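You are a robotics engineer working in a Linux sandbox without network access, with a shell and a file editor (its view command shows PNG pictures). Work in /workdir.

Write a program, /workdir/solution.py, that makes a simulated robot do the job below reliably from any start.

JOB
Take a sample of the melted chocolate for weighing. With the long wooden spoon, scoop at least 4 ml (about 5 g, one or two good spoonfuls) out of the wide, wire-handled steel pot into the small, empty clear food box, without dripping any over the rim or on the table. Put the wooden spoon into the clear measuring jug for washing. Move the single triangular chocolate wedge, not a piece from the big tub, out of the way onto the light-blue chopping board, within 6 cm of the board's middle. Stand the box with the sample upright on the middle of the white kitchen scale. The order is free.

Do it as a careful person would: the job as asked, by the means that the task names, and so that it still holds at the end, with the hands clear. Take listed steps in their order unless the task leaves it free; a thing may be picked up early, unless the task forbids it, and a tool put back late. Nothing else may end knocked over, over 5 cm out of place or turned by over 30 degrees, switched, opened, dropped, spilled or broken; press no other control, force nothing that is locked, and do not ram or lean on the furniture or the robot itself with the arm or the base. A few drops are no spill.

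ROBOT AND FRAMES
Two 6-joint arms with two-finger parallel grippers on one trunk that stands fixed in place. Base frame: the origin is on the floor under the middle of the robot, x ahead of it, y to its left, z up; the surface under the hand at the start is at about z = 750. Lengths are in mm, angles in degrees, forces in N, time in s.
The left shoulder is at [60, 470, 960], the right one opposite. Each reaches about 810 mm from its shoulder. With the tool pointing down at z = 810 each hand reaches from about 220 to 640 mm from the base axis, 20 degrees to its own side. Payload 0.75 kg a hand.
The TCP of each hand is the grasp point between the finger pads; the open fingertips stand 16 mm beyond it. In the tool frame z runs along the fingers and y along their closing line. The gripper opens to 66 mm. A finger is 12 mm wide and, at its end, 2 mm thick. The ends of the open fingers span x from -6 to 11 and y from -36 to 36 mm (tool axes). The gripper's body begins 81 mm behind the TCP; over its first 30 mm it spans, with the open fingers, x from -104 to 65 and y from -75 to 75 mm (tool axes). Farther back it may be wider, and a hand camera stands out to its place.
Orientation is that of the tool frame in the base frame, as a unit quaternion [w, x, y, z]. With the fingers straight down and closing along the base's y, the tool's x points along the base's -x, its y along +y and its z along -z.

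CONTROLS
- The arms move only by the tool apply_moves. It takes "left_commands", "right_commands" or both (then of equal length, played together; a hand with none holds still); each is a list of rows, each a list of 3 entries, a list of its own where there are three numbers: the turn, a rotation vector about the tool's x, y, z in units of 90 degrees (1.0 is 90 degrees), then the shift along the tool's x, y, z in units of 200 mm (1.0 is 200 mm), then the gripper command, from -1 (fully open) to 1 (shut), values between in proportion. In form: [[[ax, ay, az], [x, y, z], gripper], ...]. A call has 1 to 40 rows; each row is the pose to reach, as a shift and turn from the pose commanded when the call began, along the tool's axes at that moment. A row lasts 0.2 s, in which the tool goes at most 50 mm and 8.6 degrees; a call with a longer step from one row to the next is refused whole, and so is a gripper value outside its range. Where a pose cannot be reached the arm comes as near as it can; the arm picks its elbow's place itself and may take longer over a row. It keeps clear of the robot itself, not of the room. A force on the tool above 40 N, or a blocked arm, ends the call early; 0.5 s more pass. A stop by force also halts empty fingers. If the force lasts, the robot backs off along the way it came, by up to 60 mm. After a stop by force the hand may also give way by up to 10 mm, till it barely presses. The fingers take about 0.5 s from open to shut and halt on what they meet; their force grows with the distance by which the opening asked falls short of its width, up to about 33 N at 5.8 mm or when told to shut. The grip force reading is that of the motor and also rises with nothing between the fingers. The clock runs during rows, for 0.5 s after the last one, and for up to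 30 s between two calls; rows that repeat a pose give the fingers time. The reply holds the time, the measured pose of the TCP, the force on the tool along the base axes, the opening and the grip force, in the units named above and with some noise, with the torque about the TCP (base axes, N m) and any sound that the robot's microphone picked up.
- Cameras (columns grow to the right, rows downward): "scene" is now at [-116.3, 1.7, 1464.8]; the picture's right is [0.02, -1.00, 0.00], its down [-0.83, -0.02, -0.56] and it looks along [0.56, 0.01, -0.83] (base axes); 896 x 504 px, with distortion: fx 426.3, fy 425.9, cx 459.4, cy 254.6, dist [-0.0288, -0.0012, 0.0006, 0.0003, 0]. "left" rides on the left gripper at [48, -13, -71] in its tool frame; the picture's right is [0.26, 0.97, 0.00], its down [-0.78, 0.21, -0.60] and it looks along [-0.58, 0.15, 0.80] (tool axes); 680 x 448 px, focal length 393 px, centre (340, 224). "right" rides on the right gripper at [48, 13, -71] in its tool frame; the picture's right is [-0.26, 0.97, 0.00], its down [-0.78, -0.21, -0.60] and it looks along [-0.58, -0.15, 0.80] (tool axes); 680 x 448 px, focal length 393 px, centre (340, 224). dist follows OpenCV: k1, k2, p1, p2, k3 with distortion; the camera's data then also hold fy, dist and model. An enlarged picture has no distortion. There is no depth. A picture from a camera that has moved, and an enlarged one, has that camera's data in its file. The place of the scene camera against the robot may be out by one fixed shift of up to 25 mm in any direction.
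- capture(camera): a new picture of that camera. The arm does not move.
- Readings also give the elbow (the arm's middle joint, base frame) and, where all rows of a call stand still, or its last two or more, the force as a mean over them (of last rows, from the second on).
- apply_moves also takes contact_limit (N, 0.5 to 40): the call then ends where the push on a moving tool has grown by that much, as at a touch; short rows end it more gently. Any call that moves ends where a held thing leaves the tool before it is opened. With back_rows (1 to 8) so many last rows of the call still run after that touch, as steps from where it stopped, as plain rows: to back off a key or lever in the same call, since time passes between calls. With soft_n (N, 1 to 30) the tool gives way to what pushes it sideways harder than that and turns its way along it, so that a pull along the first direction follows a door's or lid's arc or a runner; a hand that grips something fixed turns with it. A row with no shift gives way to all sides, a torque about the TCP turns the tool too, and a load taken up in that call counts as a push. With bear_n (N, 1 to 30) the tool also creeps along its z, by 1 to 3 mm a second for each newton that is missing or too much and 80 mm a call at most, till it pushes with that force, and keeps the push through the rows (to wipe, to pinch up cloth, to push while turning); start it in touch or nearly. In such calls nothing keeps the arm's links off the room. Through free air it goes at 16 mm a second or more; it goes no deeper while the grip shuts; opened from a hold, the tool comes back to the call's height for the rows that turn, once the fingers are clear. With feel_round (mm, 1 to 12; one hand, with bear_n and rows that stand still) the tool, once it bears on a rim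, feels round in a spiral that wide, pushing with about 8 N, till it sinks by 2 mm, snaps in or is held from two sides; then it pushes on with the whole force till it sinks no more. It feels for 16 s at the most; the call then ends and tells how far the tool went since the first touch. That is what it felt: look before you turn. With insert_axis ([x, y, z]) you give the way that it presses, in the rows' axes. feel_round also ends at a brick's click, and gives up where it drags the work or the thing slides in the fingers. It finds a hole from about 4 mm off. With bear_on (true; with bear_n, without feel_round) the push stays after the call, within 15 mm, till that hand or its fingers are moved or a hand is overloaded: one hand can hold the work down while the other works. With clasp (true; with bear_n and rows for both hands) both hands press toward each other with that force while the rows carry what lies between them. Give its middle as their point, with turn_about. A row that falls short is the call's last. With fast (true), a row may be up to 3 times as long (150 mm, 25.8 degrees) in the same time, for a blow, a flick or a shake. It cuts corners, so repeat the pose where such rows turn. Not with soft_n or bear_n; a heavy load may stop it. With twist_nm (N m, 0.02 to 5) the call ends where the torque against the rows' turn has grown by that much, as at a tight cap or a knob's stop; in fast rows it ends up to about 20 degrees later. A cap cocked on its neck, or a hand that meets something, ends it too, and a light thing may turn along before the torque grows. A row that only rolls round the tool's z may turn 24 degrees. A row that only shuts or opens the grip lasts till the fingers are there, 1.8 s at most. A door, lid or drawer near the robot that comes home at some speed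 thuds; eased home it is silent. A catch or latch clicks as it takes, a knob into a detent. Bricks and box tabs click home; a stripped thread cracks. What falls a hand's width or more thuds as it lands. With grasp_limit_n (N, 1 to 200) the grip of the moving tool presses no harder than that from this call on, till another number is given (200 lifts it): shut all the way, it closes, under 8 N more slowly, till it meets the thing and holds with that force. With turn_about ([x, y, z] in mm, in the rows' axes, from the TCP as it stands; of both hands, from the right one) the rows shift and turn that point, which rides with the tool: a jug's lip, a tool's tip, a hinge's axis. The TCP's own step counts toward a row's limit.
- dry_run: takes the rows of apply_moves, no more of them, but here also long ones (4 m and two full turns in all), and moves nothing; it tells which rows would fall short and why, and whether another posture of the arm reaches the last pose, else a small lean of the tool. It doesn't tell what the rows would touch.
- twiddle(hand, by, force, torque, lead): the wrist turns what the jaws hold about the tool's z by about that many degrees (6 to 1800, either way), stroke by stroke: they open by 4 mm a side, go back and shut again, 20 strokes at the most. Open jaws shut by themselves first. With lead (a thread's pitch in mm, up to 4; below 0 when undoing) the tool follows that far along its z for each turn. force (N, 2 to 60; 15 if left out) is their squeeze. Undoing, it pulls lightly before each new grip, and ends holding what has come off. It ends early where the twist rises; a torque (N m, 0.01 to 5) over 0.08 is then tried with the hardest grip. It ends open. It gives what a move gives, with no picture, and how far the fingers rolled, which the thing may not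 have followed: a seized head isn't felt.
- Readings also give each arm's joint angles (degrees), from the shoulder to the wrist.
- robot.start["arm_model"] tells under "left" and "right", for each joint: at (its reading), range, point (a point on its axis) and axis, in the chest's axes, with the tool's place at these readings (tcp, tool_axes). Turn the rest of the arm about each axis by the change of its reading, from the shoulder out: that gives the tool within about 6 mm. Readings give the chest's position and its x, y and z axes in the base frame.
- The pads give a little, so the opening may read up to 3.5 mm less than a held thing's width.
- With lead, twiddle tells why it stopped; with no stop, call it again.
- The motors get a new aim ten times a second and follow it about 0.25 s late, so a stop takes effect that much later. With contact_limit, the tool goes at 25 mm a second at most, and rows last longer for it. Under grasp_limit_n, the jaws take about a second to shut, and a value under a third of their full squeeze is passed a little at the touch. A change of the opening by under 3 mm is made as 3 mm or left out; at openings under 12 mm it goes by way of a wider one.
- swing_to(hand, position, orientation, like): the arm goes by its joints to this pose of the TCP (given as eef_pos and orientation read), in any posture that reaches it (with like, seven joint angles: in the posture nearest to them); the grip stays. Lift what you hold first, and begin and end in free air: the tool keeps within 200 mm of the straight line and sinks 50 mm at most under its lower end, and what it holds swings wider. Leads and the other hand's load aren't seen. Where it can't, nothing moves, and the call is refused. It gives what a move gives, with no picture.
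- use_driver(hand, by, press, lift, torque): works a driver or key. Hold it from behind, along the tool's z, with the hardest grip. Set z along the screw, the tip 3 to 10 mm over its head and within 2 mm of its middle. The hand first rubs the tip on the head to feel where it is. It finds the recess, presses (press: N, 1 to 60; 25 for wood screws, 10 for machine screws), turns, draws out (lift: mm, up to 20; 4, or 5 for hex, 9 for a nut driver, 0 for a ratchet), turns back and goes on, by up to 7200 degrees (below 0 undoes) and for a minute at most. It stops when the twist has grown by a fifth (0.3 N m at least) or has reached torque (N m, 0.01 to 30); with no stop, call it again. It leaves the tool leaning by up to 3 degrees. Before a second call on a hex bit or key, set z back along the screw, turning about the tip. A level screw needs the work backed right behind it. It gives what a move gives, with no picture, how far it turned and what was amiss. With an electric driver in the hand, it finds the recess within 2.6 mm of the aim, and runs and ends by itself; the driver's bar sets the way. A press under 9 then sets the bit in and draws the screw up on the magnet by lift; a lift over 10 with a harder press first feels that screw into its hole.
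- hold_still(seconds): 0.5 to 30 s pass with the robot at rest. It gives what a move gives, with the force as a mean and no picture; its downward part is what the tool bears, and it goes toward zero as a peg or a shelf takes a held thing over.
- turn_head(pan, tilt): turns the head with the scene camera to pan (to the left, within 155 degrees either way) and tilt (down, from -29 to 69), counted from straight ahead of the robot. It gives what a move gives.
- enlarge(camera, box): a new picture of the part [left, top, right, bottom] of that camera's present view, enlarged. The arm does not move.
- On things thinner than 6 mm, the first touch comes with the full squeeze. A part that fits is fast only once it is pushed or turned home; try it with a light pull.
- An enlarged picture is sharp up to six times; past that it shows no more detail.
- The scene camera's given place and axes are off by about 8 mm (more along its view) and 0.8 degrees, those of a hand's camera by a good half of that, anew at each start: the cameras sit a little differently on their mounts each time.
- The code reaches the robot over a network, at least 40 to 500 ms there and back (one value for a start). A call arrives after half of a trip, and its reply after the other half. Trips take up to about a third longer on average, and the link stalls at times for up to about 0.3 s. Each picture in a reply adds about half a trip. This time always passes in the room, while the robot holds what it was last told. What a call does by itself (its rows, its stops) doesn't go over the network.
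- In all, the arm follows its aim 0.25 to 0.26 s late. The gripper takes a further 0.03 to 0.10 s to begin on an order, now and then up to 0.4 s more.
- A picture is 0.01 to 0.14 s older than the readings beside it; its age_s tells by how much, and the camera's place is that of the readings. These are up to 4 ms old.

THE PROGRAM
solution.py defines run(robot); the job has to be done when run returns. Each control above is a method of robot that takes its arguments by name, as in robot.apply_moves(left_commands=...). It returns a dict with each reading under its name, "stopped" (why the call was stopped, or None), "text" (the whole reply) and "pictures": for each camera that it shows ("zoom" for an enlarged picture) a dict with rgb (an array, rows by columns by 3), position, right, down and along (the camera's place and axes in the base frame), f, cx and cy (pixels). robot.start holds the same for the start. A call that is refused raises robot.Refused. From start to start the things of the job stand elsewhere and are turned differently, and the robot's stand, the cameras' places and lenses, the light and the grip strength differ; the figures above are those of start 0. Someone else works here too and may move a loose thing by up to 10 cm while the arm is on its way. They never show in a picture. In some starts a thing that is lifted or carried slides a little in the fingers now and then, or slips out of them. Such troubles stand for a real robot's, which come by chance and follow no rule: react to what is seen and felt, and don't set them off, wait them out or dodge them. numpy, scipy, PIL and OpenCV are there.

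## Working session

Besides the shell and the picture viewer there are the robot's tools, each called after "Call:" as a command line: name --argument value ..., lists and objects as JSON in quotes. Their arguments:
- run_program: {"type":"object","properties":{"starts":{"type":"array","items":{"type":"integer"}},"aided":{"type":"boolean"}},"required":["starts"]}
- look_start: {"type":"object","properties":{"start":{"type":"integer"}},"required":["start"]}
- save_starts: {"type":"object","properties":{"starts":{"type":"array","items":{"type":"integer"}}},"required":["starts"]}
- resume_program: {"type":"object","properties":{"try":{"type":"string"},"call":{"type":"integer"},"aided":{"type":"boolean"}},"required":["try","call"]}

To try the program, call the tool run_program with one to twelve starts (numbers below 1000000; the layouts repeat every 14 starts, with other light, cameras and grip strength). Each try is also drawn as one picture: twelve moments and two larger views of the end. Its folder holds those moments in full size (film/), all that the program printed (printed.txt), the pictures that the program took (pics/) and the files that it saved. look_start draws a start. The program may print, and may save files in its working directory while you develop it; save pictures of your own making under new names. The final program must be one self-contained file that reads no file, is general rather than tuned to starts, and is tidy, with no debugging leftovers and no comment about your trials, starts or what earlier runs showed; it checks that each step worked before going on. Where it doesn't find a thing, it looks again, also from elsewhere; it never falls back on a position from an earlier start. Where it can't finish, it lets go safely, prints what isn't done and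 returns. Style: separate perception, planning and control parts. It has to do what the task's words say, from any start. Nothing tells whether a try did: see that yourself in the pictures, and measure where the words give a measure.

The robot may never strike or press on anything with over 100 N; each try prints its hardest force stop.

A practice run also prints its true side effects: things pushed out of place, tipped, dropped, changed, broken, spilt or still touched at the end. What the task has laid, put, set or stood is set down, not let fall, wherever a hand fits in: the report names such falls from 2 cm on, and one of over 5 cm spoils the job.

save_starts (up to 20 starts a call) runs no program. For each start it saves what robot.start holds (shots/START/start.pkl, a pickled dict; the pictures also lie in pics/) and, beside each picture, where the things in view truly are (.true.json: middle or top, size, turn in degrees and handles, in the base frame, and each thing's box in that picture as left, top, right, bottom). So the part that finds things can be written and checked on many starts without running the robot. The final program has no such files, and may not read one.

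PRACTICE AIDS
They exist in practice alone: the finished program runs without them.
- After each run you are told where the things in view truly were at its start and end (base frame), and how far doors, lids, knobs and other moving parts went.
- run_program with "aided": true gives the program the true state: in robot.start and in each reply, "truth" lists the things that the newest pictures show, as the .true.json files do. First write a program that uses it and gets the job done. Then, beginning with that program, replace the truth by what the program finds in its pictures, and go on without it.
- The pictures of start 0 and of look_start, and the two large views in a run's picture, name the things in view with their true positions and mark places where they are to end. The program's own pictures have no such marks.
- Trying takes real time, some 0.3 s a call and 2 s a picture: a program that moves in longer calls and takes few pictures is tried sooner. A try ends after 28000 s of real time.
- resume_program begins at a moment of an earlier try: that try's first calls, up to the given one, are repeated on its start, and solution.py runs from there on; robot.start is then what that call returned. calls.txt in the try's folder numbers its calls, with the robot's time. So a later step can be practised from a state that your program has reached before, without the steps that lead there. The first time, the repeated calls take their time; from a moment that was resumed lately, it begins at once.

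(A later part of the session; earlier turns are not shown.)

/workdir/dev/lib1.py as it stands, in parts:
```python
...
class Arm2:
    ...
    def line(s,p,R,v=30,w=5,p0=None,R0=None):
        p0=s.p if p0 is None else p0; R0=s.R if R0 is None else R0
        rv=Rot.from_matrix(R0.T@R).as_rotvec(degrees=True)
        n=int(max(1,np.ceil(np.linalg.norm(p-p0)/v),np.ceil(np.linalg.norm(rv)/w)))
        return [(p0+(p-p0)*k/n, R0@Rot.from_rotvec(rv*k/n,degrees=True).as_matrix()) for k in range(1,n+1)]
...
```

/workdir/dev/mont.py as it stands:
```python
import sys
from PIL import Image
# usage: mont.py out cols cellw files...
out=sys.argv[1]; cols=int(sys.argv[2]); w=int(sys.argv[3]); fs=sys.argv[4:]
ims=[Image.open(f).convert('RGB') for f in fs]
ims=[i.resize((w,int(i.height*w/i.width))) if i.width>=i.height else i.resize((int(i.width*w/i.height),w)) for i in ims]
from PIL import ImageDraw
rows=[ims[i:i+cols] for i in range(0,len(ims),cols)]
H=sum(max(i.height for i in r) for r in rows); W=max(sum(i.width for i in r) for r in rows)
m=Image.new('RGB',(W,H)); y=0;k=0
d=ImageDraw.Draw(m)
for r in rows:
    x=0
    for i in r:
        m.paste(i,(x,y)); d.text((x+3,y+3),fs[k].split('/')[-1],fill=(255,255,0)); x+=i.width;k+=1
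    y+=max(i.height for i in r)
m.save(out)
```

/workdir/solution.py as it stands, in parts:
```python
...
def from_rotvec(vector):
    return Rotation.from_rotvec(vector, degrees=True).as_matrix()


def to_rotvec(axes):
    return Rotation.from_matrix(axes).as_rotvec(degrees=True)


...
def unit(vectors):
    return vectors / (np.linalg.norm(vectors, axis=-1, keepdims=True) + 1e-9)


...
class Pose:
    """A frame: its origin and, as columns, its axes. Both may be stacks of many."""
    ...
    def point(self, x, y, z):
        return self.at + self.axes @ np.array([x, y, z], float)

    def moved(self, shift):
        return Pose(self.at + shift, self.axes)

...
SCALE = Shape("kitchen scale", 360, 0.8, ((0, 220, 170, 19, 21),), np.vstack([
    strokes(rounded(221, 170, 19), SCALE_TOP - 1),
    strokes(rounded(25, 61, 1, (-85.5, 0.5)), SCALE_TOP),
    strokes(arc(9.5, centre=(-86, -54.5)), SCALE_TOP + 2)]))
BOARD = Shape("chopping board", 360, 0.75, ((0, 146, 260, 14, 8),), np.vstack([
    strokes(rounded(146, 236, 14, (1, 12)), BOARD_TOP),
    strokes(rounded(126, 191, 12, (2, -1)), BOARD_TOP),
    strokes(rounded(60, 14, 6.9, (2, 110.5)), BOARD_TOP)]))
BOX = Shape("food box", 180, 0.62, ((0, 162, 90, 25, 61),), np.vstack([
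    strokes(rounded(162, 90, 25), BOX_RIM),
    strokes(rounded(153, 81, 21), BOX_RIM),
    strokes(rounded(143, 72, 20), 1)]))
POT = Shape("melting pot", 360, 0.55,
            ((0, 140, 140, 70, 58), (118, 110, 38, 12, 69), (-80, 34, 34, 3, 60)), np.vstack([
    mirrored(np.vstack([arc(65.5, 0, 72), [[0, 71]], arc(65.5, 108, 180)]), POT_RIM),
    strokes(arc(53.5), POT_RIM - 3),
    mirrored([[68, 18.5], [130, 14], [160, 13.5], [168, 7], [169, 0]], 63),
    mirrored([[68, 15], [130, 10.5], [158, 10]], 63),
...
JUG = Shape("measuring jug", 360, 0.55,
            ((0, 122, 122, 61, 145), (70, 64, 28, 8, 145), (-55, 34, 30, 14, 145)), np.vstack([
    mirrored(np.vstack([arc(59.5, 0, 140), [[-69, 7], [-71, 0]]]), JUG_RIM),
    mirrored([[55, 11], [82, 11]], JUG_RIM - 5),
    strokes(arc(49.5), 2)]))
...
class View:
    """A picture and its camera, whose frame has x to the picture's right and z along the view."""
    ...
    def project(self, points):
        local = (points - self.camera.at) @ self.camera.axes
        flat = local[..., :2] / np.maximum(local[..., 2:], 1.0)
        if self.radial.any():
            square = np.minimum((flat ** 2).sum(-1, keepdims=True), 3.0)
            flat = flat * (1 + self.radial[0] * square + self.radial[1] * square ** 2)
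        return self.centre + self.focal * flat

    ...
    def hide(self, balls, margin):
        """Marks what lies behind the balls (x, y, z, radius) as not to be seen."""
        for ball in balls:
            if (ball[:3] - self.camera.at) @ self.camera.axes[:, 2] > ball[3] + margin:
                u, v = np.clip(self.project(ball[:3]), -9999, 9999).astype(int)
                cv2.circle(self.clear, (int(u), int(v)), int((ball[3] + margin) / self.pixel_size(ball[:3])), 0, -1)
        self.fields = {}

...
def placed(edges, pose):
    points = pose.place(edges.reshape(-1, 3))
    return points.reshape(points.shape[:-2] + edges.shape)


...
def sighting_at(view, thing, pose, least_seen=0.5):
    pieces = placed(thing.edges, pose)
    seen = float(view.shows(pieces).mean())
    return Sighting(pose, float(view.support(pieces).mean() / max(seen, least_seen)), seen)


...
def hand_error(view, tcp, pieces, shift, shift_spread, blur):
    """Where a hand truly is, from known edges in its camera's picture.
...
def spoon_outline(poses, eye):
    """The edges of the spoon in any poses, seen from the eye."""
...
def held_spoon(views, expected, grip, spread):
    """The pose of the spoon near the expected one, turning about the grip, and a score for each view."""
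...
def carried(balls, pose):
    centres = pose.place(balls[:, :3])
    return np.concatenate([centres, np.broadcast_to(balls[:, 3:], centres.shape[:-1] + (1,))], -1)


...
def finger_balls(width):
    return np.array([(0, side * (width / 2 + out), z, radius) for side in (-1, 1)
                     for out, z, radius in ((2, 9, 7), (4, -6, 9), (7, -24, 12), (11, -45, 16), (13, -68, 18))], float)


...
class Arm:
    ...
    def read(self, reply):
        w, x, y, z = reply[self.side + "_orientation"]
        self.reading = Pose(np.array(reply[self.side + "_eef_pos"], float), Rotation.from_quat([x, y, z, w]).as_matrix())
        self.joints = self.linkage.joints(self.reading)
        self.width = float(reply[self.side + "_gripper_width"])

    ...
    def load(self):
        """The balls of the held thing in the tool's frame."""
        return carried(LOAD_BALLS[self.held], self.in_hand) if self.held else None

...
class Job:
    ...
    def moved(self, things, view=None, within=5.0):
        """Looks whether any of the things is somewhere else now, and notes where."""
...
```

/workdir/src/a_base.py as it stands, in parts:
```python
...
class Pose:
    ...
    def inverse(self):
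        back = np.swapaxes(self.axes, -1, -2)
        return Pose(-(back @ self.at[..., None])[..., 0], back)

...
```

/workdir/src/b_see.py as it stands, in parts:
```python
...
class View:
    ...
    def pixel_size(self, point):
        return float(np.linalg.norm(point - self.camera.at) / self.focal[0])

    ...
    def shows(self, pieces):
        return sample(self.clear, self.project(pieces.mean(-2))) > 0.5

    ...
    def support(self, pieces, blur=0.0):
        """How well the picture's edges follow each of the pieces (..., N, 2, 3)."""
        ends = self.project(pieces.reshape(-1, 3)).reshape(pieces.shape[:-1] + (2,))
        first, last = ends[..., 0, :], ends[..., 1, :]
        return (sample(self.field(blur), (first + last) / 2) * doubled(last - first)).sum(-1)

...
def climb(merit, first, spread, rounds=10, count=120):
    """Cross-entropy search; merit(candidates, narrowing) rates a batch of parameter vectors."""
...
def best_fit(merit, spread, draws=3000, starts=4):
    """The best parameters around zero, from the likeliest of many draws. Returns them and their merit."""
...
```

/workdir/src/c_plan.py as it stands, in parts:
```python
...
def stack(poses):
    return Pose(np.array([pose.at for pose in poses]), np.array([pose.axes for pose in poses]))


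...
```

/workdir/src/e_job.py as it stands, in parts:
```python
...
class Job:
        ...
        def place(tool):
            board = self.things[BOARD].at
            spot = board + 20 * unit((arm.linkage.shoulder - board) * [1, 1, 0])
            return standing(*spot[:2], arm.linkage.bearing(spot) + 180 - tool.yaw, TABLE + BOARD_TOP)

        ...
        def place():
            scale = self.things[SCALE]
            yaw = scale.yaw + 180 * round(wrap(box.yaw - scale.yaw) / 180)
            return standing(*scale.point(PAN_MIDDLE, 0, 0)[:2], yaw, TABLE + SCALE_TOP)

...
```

View /tmp/m1.png

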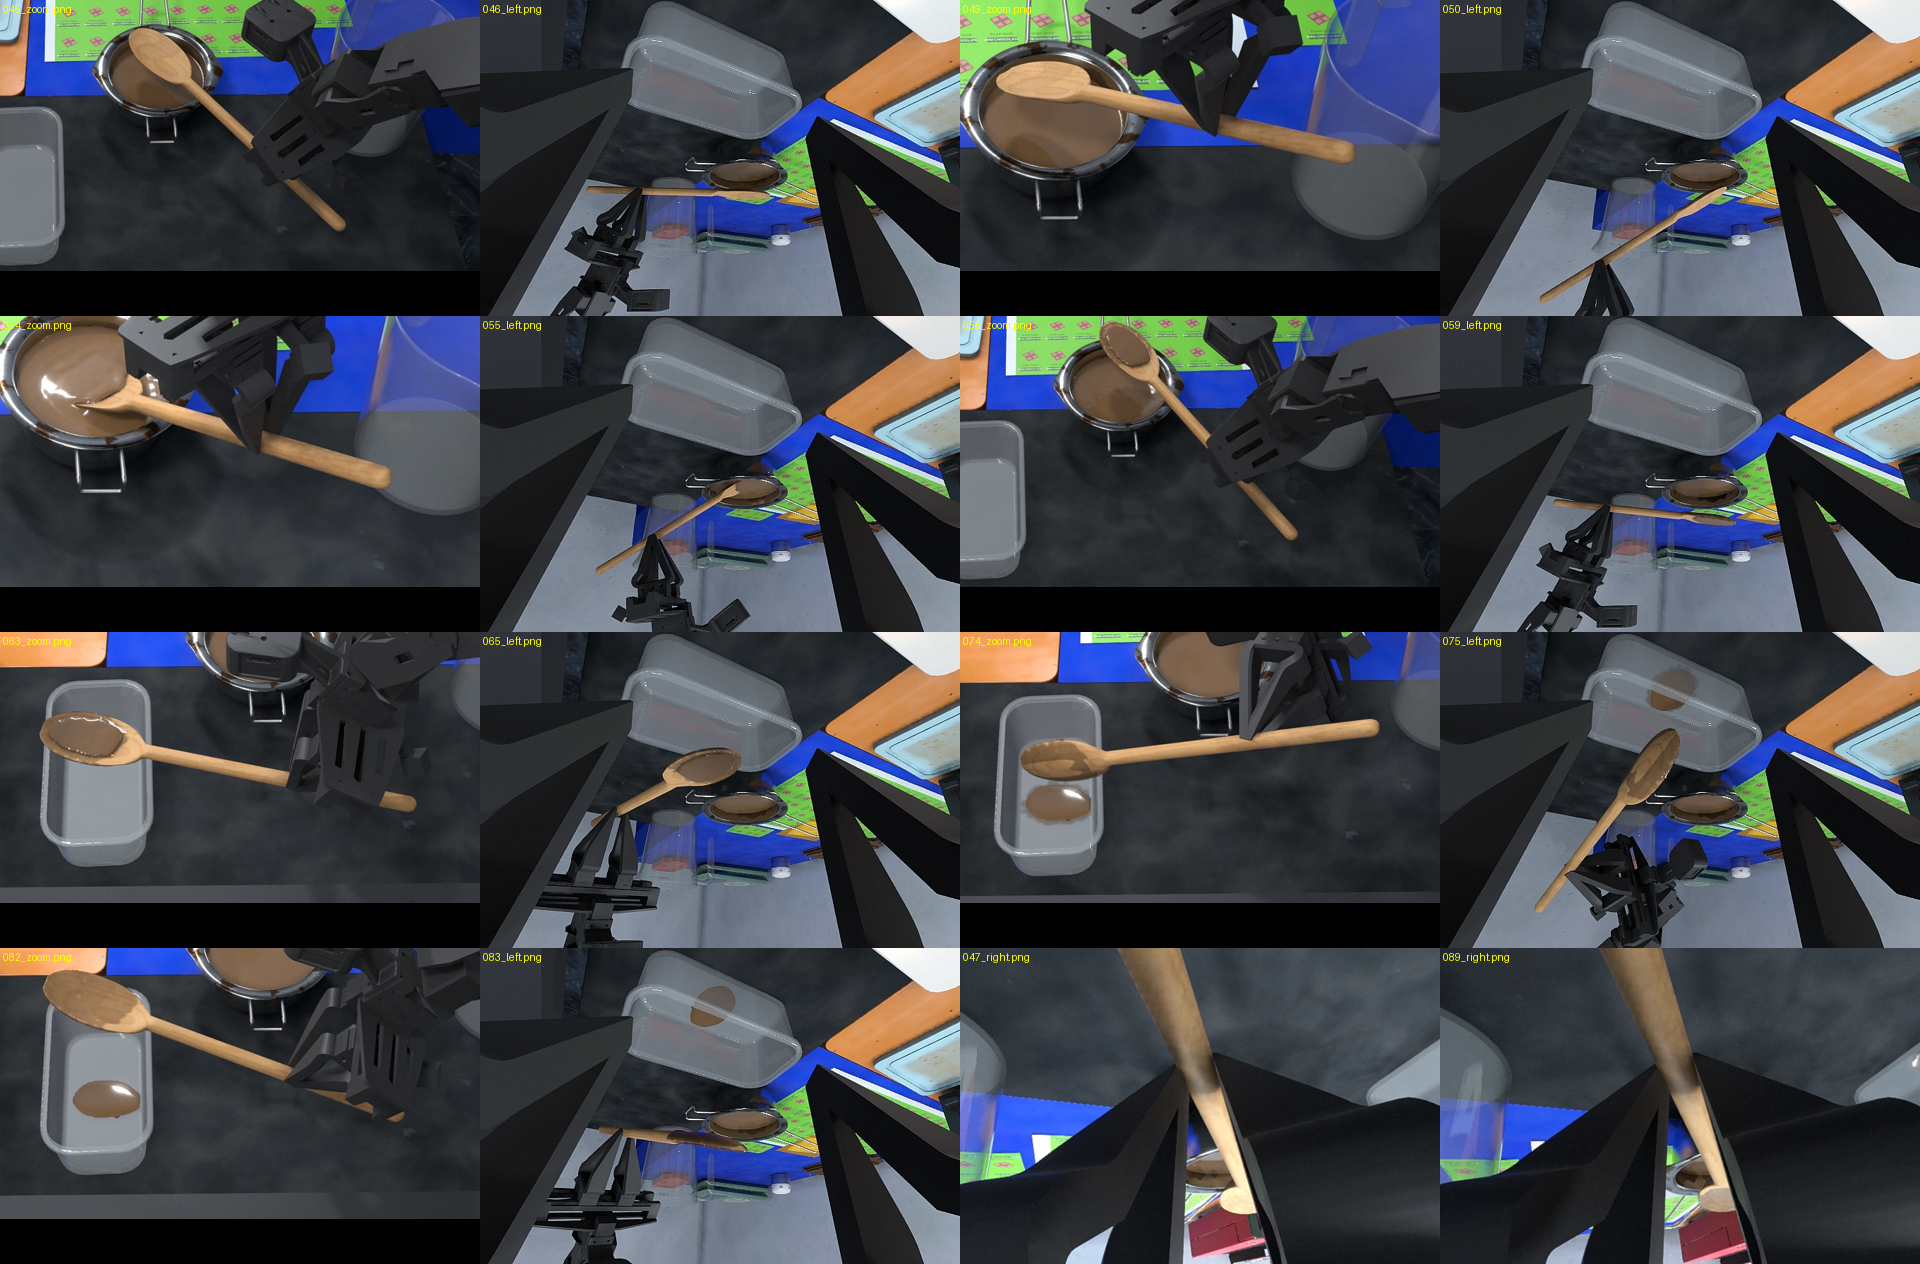

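```bash
cd /workdir; cat > dev/t7.py <<'E'
exec(open('/workdir/solution.py').read().split('# ==== dev')[0])
import pickle,re,sys,time; np.set_printoptions(precision=1,suppress=True,linewidth=200)
def draw(view,pieces,im=None,col=(255,0,255)):
    im=view.rgb.astype(np.uint8).copy() if im is None else im
    for p in view.project(pieces).mean(-2): cv2.circle(im,(int(p[0]*16),int(p[1]*16)),12,col,-1,cv2.LINE_AA,4)
    return im
def save(fn,im): cv2.imwrite(fn,np.ascontiguousarray(im[:,:,::-1]).astype(np.uint8))
d=sys.argv[1]; Rr=[r for r in pickle.load(open(d+'/rec.pkl','rb')) if r['tag']!='align']
SH={s.name:s for s in (SCALE,BOARD,BOX,POT,JUG)}
r=Rr[0]; things={SH[k]:Pose(*v) for k,v in r['things'].items()}
lread=Pose(*r['lread'])
def lview(r):
    v=View(r['left']); v.hide(carried(finger_balls(66),lread),1.0); return v
v=lview(r); t=time.time()
pieces=np.vstack([placed(s.edges,p) for s,p in things.items()])
err,sc=hand_error(v,lread.at,pieces,np.zeros(3),(16,16,6),14.0)
print(err.at,to_rotvec(err.axes),sc,time.time()-t)
cam=Pose(lread.at+err.at,err.axes)@v.camera.moved(-lread.at); v.camera=cam
print({s.name:round(sighting_at(v,s,p).score,2) for s,p in things.items()})
save('/tmp/reg.png',cv2.resize(draw(v,pieces),None,fx=2,fy=2))
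ims=[]
for k,r in enumerate(Rr):
    z=View(r['zoom'],r['shift']); z.hide(r['rballs'],2.0); v=lview(r); v.camera=cam; v.hide(r['rballs'],0.0)
    exp=Pose(*r['expected']); t=time.time()
    f,scs=held_spoon([z,v],exp,r['grip'],[8,8,8,5,5,4])
    T=r['truth']['wooden spoon']; c=np.array(T['centre']); dd=unit(c-T['handles'][0]-2*exp.axes[:,2]); R=from_rotvec(np.degrees(np.cross(exp.axes[:,0],dd)))@exp.axes; true=Pose(c+r['off']-8*R[:,2],R)
    print(r['tag'],np.round(scs,2).tolist(),'tip',f.point(149.5,0,6)-true.point(149.5,0,6),'butt',f.point(-149.5,0,6)-true.point(-149.5,0,6),f'tilt {np.degrees(np.arccos(f.axes[2,2])):.1f}',T['tilt'],f'{time.time()-t:.1f}s')
    save(f'/tmp/h{k:02d}a.png',draw(z,spoon_outline(f,z.camera.at))); save(f'/tmp/h{k:02d}b.png',draw(v,spoon_outline(f,v.camera.at)))
E
python3 dev/t7.py runs/016_start16
```

```text
[-4.8 -4.6  1.8] [-0.3  0.5 -0.4] 0.8273394244092737 0.3515639305114746
{'kitchen scale': 0.22, 'chopping board': 0.74, 'food box': 0.7, 'melting pot': 0.78, 'measuring jug': 0.39}
over [1.22, 0.98] tip [1.9 1.4 5. ] butt [ 5.9 -2.8 -3.4] tilt 3.7 4 0.4s
pitched [1.06, 1.14] tip [-0.4  2.9  0.2] butt [ 6.1 -5.8 -1.3] tilt 30.6 31 0.3s
deep [0.86, 0.88] tip [-2.8 -1.1  8.1] butt [-1.7 -8.4  2.1] tilt 31.3 33 0.3s
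full [1.0, 0.97] tip [2.6 2.6 2.1] butt [ 5.9 -1.7 -0.2] tilt 6.4 7 0.3s
pour1 [1.11, 1.02] tip [-1.5  0.5  2.2] butt [ 7.7 -1.2 -3.2] tilt 3.0 5 0.3s
pour2 [1.0, 0.84] tip [ 2.9 -2.2 -1.3] butt [ 6.7 -3.2 -4.9] tilt 32.1 27 0.3s
pour3 [0.94, 1.01] tip [ 0.3 -2.2  7.5] butt [ 1.7 -4.7 -0.3] tilt 59.1 58 0.3s
tipped [1.08, 0.97] tip [1.6 0.4 0.6] butt [-0.4  2.1  3.4] tilt 94.0 89 0.3s
poured [1.03, 0.81] tip [ 0.6 -0.1  1.4] butt [ 2.8 -0.9  2.1] tilt 16.9 17 0.3s
over [0.98, 1.02] tip [1.6 0.8 3.5] butt [ 3.8 -1.9 -0.5] tilt 1.8 3 0.3s
pitched [1.01, 1.07] tip [6.3 3.9 3.9] butt [ 4.1 -0.8 -3.5] tilt 31.5 32 0.3s
deep [0.87, 0.92] tip [ 0.4 -0.2  5.4] butt [ 0.2 -3.2  1.9] tilt 30.4 31 0.3s
full [0.97, 1.01] tip [-0.6  2.1  2.3] butt [ 3.2 -3.2  1.3] tilt 4.1 4 0.3s
pour1 [1.08, 0.89] tip [-0.7 -0.7  1.2] butt [ 6.4 -0.6 -1.7] tilt 6.3 7 0.3s
pour2 [1.0, 0.92] tip [0.9 0.5 1.1] butt [ 5.8 -0.1 -2.9] tilt 29.6 27 0.3s
pour3 [0.9, 1.04] tip [ 3.7 -0.8  2.5] butt [ 2.5 -1.7 -0.1] tilt 65.4 58 0.3s
tipped [1.08, 0.99] tip [-0.3  3.5  2.4] butt [ 3.7  1.6 -2. ] tilt 94.0 89 0.3s
poured [1.05, 0.56] tip [ 11.9   3.2 -13.3] butt [ 12.2   2.3 -10.3] tilt 17.0 18 0.3s
jug0 [0.34, 1.1] tip [  9.8 -13.7   3.5] butt [ 10.5 -12.6  -1.1] tilt 5.3 6 0.2s
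jug1 [0.95, 1.35] tip [ 7.2 -3.6  1.4] butt [-1.3  0.4 -1.8] tilt 69.4 71 0.2s
jug2 [0.82, 1.13] tip [8.6 0.4 0.9] butt [ 2.1 -2.2 -0.2] tilt 64.4 65 0.3s
```

View /tmp/reg.png

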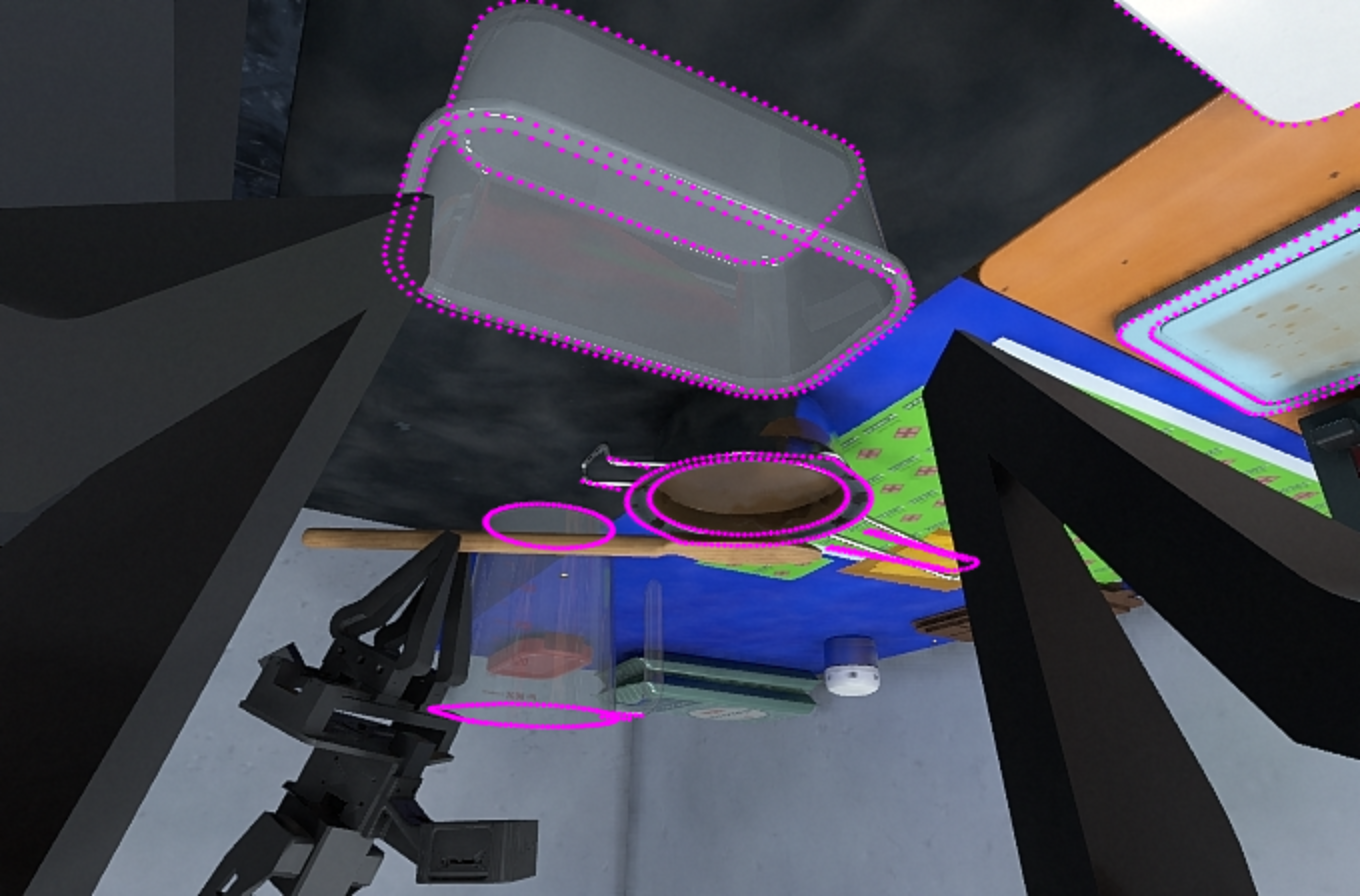

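```bash
cd /tmp; python3 - <<'E'
from PIL import Image
W=Image.new('RGB',(1800,1300))
for i,k in enumerate((0,1,2,3)):
    a=Image.open(f'/tmp/h{k:02d}b.png').crop((130,200,500,440)).resize((900,584),Image.LANCZOS).rotate(180)
    W.paste(a,((i%2)*900,(i//2)*584))
W.crop((0,0,1800,1168)).save('/tmp/m1.png')
E
python3 /workdir/dev/mont.py /tmp/m2.png 2 896 h00a.png h01a.png h02a.png h06a.png
```

```text
(no output)
```

View /tmp/m1.png

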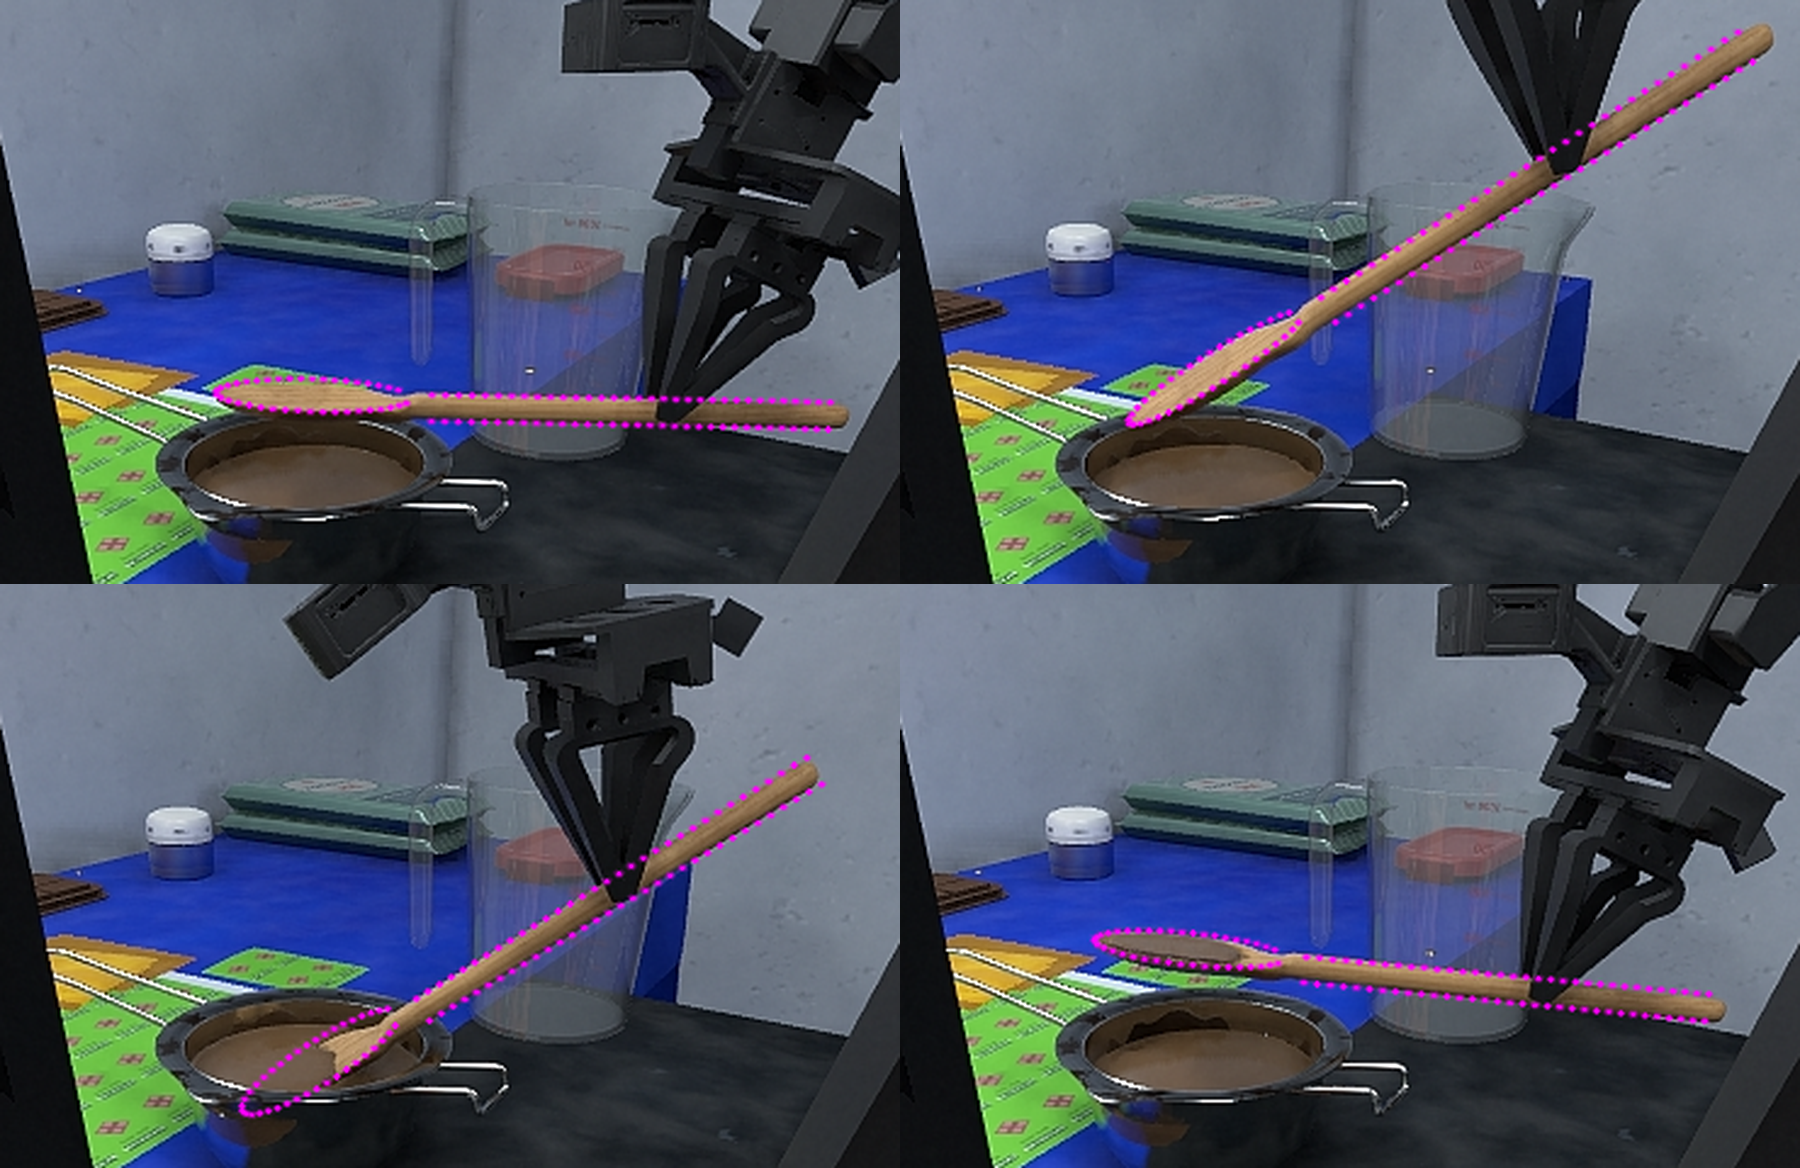

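View /tmp/m2.png

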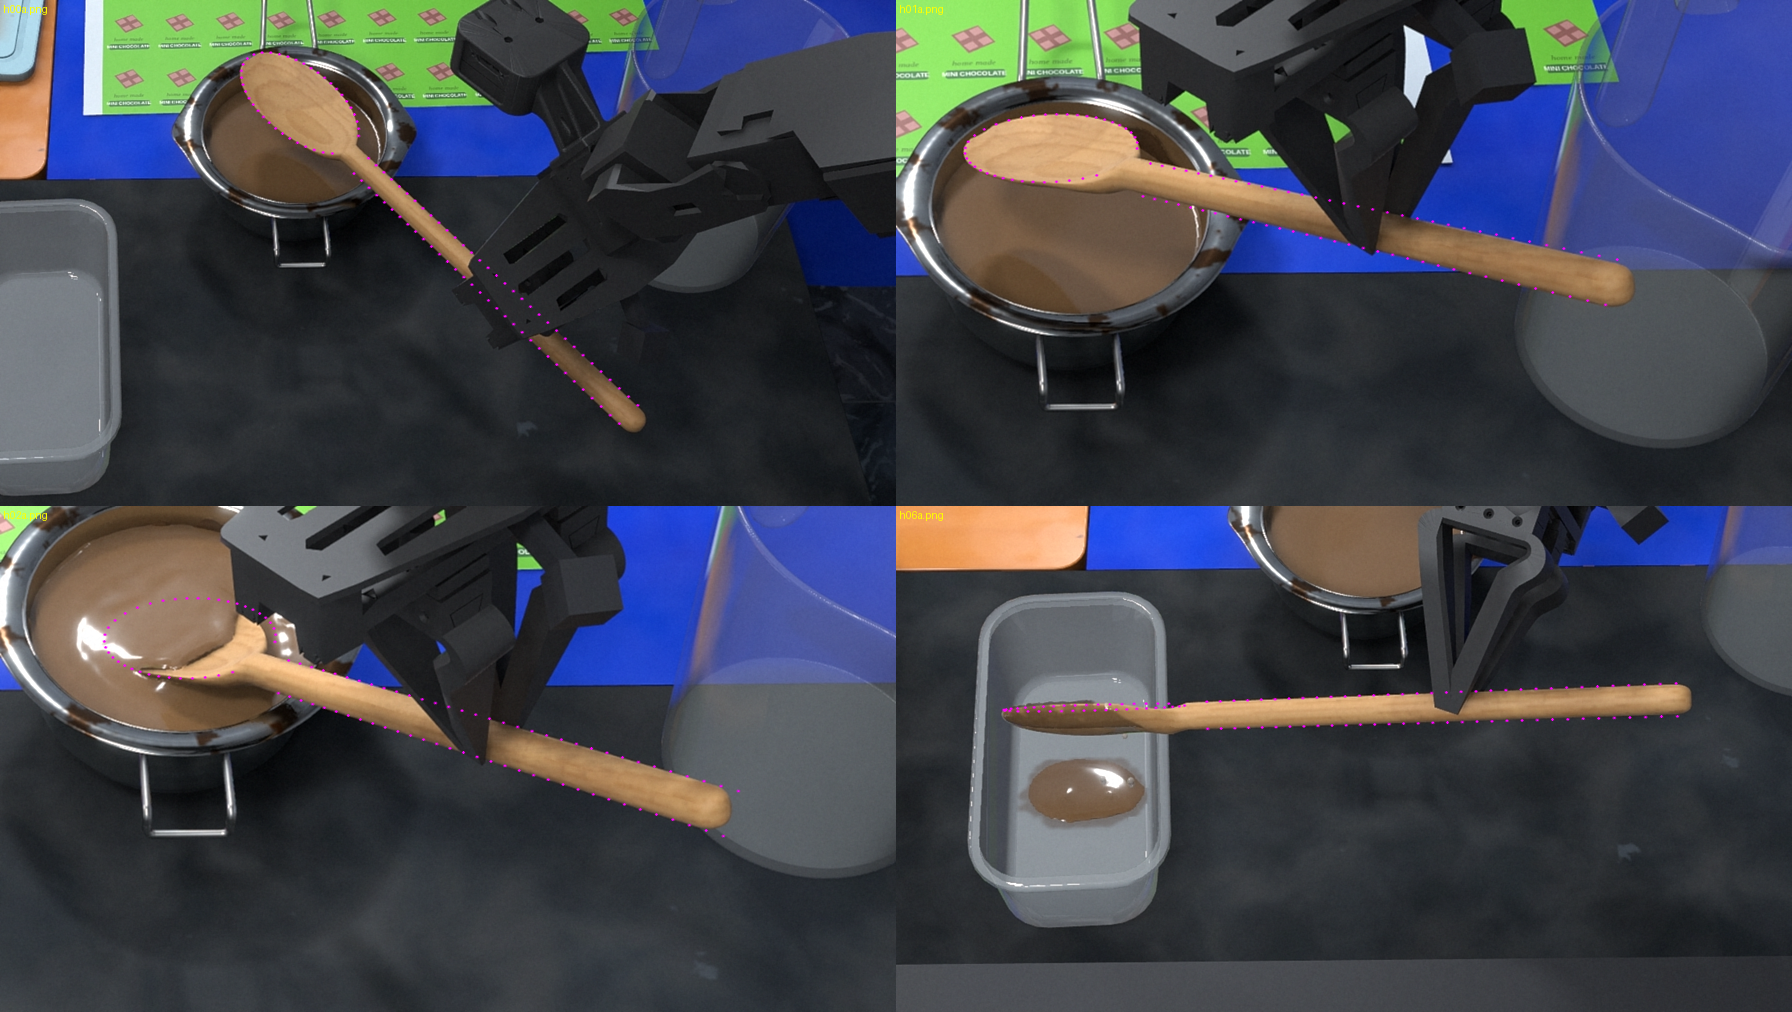

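```bash
cd /workdir; cat > dev/t8.py <<'E'
src=open('/workdir/dev/t7.py').read().split('ims=[]')[0]; exec(src)
from scipy.optimize import minimize
# shape: bowl x, half x, half y, lip z, slope, belly, r neck, r butt, butt x, egg
S0=np.array([107,42.5,23.5,13,0,11,5.2,6,-149.5,0.])
def pieces_of(line): return np.stack([line[:-1],line[1:]],1)
def outline(S,eye):
    cx,hx,hy,lip,slope,belly,r0,r1,bx,egg=S
    half=np.array([hx,hy,belly]); centre=np.array([cx,0,lip])
    def bowl(p):
        p=p.copy(); p[...,1]*=1+egg*p[...,0]; p=p*half; p[...,2]+=slope*p[...,0]; return p+centre
    t=np.radians(np.arange(-160,161,8.)); rim=pieces_of(np.stack([np.cos(t),np.sin(t),0*t],1))
    n=unit((eye-centre)/half); a=unit(np.cross(n,[0,0,1.])); b=np.cross(n,a); t=np.radians(np.arange(0,361,8.))
    sil=pieces_of(np.cos(t)[:,None]*a+np.sin(t)[:,None]*b); m=sil.mean(1); sil=sil[(m[:,2]<-0.3)&(m[:,0]>-0.85)]
    across=unit(np.cross([1,0,0],eye-[0,0,6]))
    x=np.arange(58,bx+r1,-6.); r=np.interp(x,[bx,58],[r1,r0]); ax=np.stack([x,0*x,0*x+6],1)
    t=np.radians(np.arange(-75,76,25.)); cap=np.array([bx+r1,0,6])+r1*(np.sin(t)[:,None]*across-np.cos(t)[:,None]*[1,0,0])
    return np.vstack([bowl(rim),bowl(sil),pieces_of(ax+r[:,None]*across),pieces_of(ax-r[:,None]*across),pieces_of(cap)])
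def fit(S,views,exp,grip,spread,first=True):
    for k in range(2):
        eds=[]
        for v in views:
            e=outline(S,exp.inverse().place(v.camera.at[None])[0]); eds.append(e[v.shows(placed(e,exp))])
        def poses(b):
            spin=exp.axes@from_rotvec(b[:,3:])@exp.axes.T; return Pose(grip+b[:,:3]+spin@(exp.at-grip),spin@exp.axes)
        def sc(b,nar): 
            p=poses(b); return [v.support(placed(e,p),4*max(nar,.15)/v.pixel_size(exp.at)).sum(-1)/max(len(e),30) for v,e in zip(views,eds)]
        me=lambda b,n:np.mean(sc(b,n),0)
        if k==0 and first: best,_=best_fit(me,spread)
        else: best=climb(lambda b,n:me(b,0.35*n),np.zeros(6),[1.5,1.5,1.5,3,.8,.8],16,200)
        f=poses(best[None]); s=[float(x[0]) for x in sc(best[None],0)]; exp=Pose(f.at[0],f.axes[0])
    return exp,s
D=[]
for k,r in enumerate(Rr):
    z=View(r['zoom'],r['shift']); z.hide(r['rballs'],2.0); v=lview(r); v.camera=cam; v.hide(r['rballs'],0.0)
    exp=Pose(*r['expected'])
    T=r['truth']['wooden spoon']; c=np.array(T['centre']); dd=unit(c-T['handles'][0]-2*exp.axes[:,2]); R=from_rotvec(np.degrees(np.cross(exp.axes[:,0],dd)))@exp.axes; true=Pose(c+r['off']-8*R[:,2],R)
    D.append([[z,v],true,r['grip'],true,r['tag'],T['tilt']])
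S=S0.copy(); use=[k for k,x in enumerate(D) if x[4] not in('deep','jug0','jug2')]
for it in range(4):
    for x in D: x[1],s=fit(S,x[0],x[1],x[2],[4,4,4,4,2,2],it==0); x.append(s)
    def tot(S): return -np.mean([v.support(placed(outline(S,D[k][1].inverse().place(v.camera.at[None])[0]),D[k][1]),0.6/v.pixel_size(D[k][1].at)).mean() for k in use for v in D[k][0]])
    sp=np.array([1,1,1,1,.02,1,.3,.3,1,.04]); b=climb(lambda B,n:-np.array([tot(s) for s in B]),S,sp,10,48); S=b; print(np.round(S,2).tolist(),tot(S))
for k,x in enumerate(D):
    f,true=x[1],x[3]
    print(x[4],np.round(x[-1],2).tolist(),'tip',f.point(149.5,0,6)-true.point(149.5,0,6),'butt',f.point(-149.5,0,6)-true.point(-149.5,0,6),f'tilt {np.degrees(np.arccos(f.axes[2,2])):.1f}',x[5])
    for v,n in zip(x[0],'ab'): save(f'/tmp/h{k:02d}{n}.png',draw(v,placed(outline(S,f.inverse().place(v.camera.at[None])[0]),f)))
E
time python3 dev/t8.py runs/016_start16; python3 - <<'E'
import pickle
R=pickle.load(open('/workdir/runs/016_start16/rec.pkl','rb'))
print(R[0]['truth']['wooden spoon']); print(R[0]['truth']['melting pot']); print(R[3]['truth']['wooden spoon'])
E
```

```text
[-4.8 -4.6  1.8] [-0.3  0.5 -0.4] 0.8273394244092737 0.3584311008453369
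{'kitchen scale': 0.22, 'chopping board': 0.74, 'food box': 0.7, 'melting pot': 0.78, 'measuring jug': 0.39}
[107.01, 42.58, 23.42, 12.05, 0.02, 9.6, 5.66, 5.97, -149.44, 0.02] -0.8310020941063
[107.05, 42.61, 23.47, 11.47, 0.02, 8.35, 5.68, 6.0, -149.38, 0.03] -0.8594958725174787
[107.36, 42.26, 23.7, 10.97, 0.02, 7.2, 5.7, 5.99, -149.52, 0.03] -0.881429108435916
[107.43, 42.24, 23.77, 10.55, 0.02, 6.55, 5.72, 5.95, -149.74, 0.03] -0.9052966858474418
over [1.23, 0.93] tip [1.3 0.9 4.7] butt [ 5.3 -3.4 -3.3] tilt 4.1 4
pitched [1.12, 1.05] tip [-0.6  1.2  0.1] butt [ 4.5 -4.6  0.2] tilt 31.0 31
deep [0.98, 0.83] tip [ 3.2 -1.9  1. ] butt [ 2.7 -2.8 -0.5] tilt 32.3 33
full [1.16, 1.05] tip [1.7 1.9 1.6] butt [ 4.9 -2.3  0. ] tilt 6.2 7
pour1 [1.23, 1.03] tip [-0.9 -0.1  0.9] butt [ 6.5 -1.6 -1.4] tilt 2.5 5
pour2 [1.08, 0.84] tip [ 6.3 -3.7 -7.8] butt [ 3.9 -2.2  0.3] tilt 27.8 27
pour3 [1.05, 0.87] tip [ 3.2 -1.7  2.4] butt [-0.3 -0.9  3.2] tilt 58.9 58
tipped [1.2, 0.88] tip [-0.8  0.2  5.2] butt [-0.1 -0.7  3.4] tilt 102.7 89
poured [1.07, 0.85] tip [-0.2 -0.8  1.6] butt [ 3.1 -1.5  1.2] tilt 17.3 17
over [1.2, 1.03] tip [1.2 0.5 3.5] butt [ 3.1 -1.9  0. ] tilt 2.4 3
pitched [1.18, 1.01] tip [2.1 2.6 6.3] butt [ 1.6 -3.9 -1.1] tilt 31.5 32
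deep [1.01, 0.88] tip [ 2.1 -0.6  3.2] butt [ 1.5 -2.1  0.9] tilt 30.6 31
full [1.13, 1.03] tip [0.3 1.7 1.1] butt [ 3.4 -2.7  1.7] tilt 3.8 4
pour1 [1.16, 0.85] tip [-0.6 -1.3  0.6] butt [ 2.9 -1.7  3.1] tilt 5.3 7
pour2 [1.1, 0.95] tip [ 1.1 -0.7 -0.1] butt [ 1.8 -0.1  3.8] tilt 30.4 27
pour3 [0.94, 0.97] tip [ 5.  -2.5  0. ] butt [ 1.6 -1.9  1.9] tilt 65.3 58
tipped [1.09, 0.97] tip [-0.7  0.   1.5] butt [1.9 0.7 3. ] tilt 99.1 89
poured [1.07, 0.83] tip [ 1.  -0.5 -0. ] butt [ 1.7 -1.5  3. ] tilt 17.1 18
jug0 [1.17, 1.0] tip [ 3.3 -1.   4.3] butt [ 1.8 -1.7 -0.2] tilt 7.3 6
jug1 [1.24, 1.23] tip [ 3.9 -0.6  1.1] butt [ 4.6 -2.8  1.7] tilt 71.6 71
jug2 [0.75, 1.15] tip [ 9.8 -0.8 -0.3] butt [ 2.1 -2.2 -2.2] tilt 64.2 65
{'name': 'wooden spoon', 'centre': [370.0, -180.0, 758.0], 'size': [299.0, 48.0, 16.0], 'yaw': 0.0, 'tilt': 0, 'foot_top_z': [750.0, 766.0], 'handles': [[311.0, -180.0, 756.0]]}
{'name': 'melting pot', 'centre': [479.0, -50.0, 784.0], 'size': [131.0, 268.0, 69.0], 'yaw': 90.0, 'tilt': 0, 'foot_top_z': [750.0, 819.0]}
{'name': 'wooden spoon', 'centre': [352.0, -119.0, 825.0], 'size': [299.0, 48.0, 16.0], 'yaw': 39.0, 'tilt': 4, 'foot_top_z': [809.0, 842.0], 'handles': [[306.0, -156.0, 821.0]]}
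real	0m31.425s
user	0m35.019s
sys	0m1.745s
```

```bash
cd /tmp; python3 - <<'E'
from PIL import Image
W=Image.new('RGB',(1800,1350))
def c(f,b,rot=0): return Image.open(f).convert('RGB').crop(b).resize((900,int(900*(b[3]-b[1])/(b[2]-b[0]))),Image.LANCZOS).rotate(rot)
P='/workdir/runs/016_start16/pics/'
W.paste(c(P+'071_zoom.png',(80,150,380,300)),(0,0)); W.paste(c('h06a.png',(80,150,380,300)),(900,0))
W.paste(c(P+'049_zoom.png',(50,70,350,220)),(0,450)); W.paste(c('h01a.png',(50,70,350,220)),(900,450))
W.paste(c(P+'050_left.png',(290,255,430,325),180),(0,900)); W.paste(c('h01b.png',(290,255,430,325),180),(900,900))
W.save('m1.png')
E
```

```text
(no output)
```

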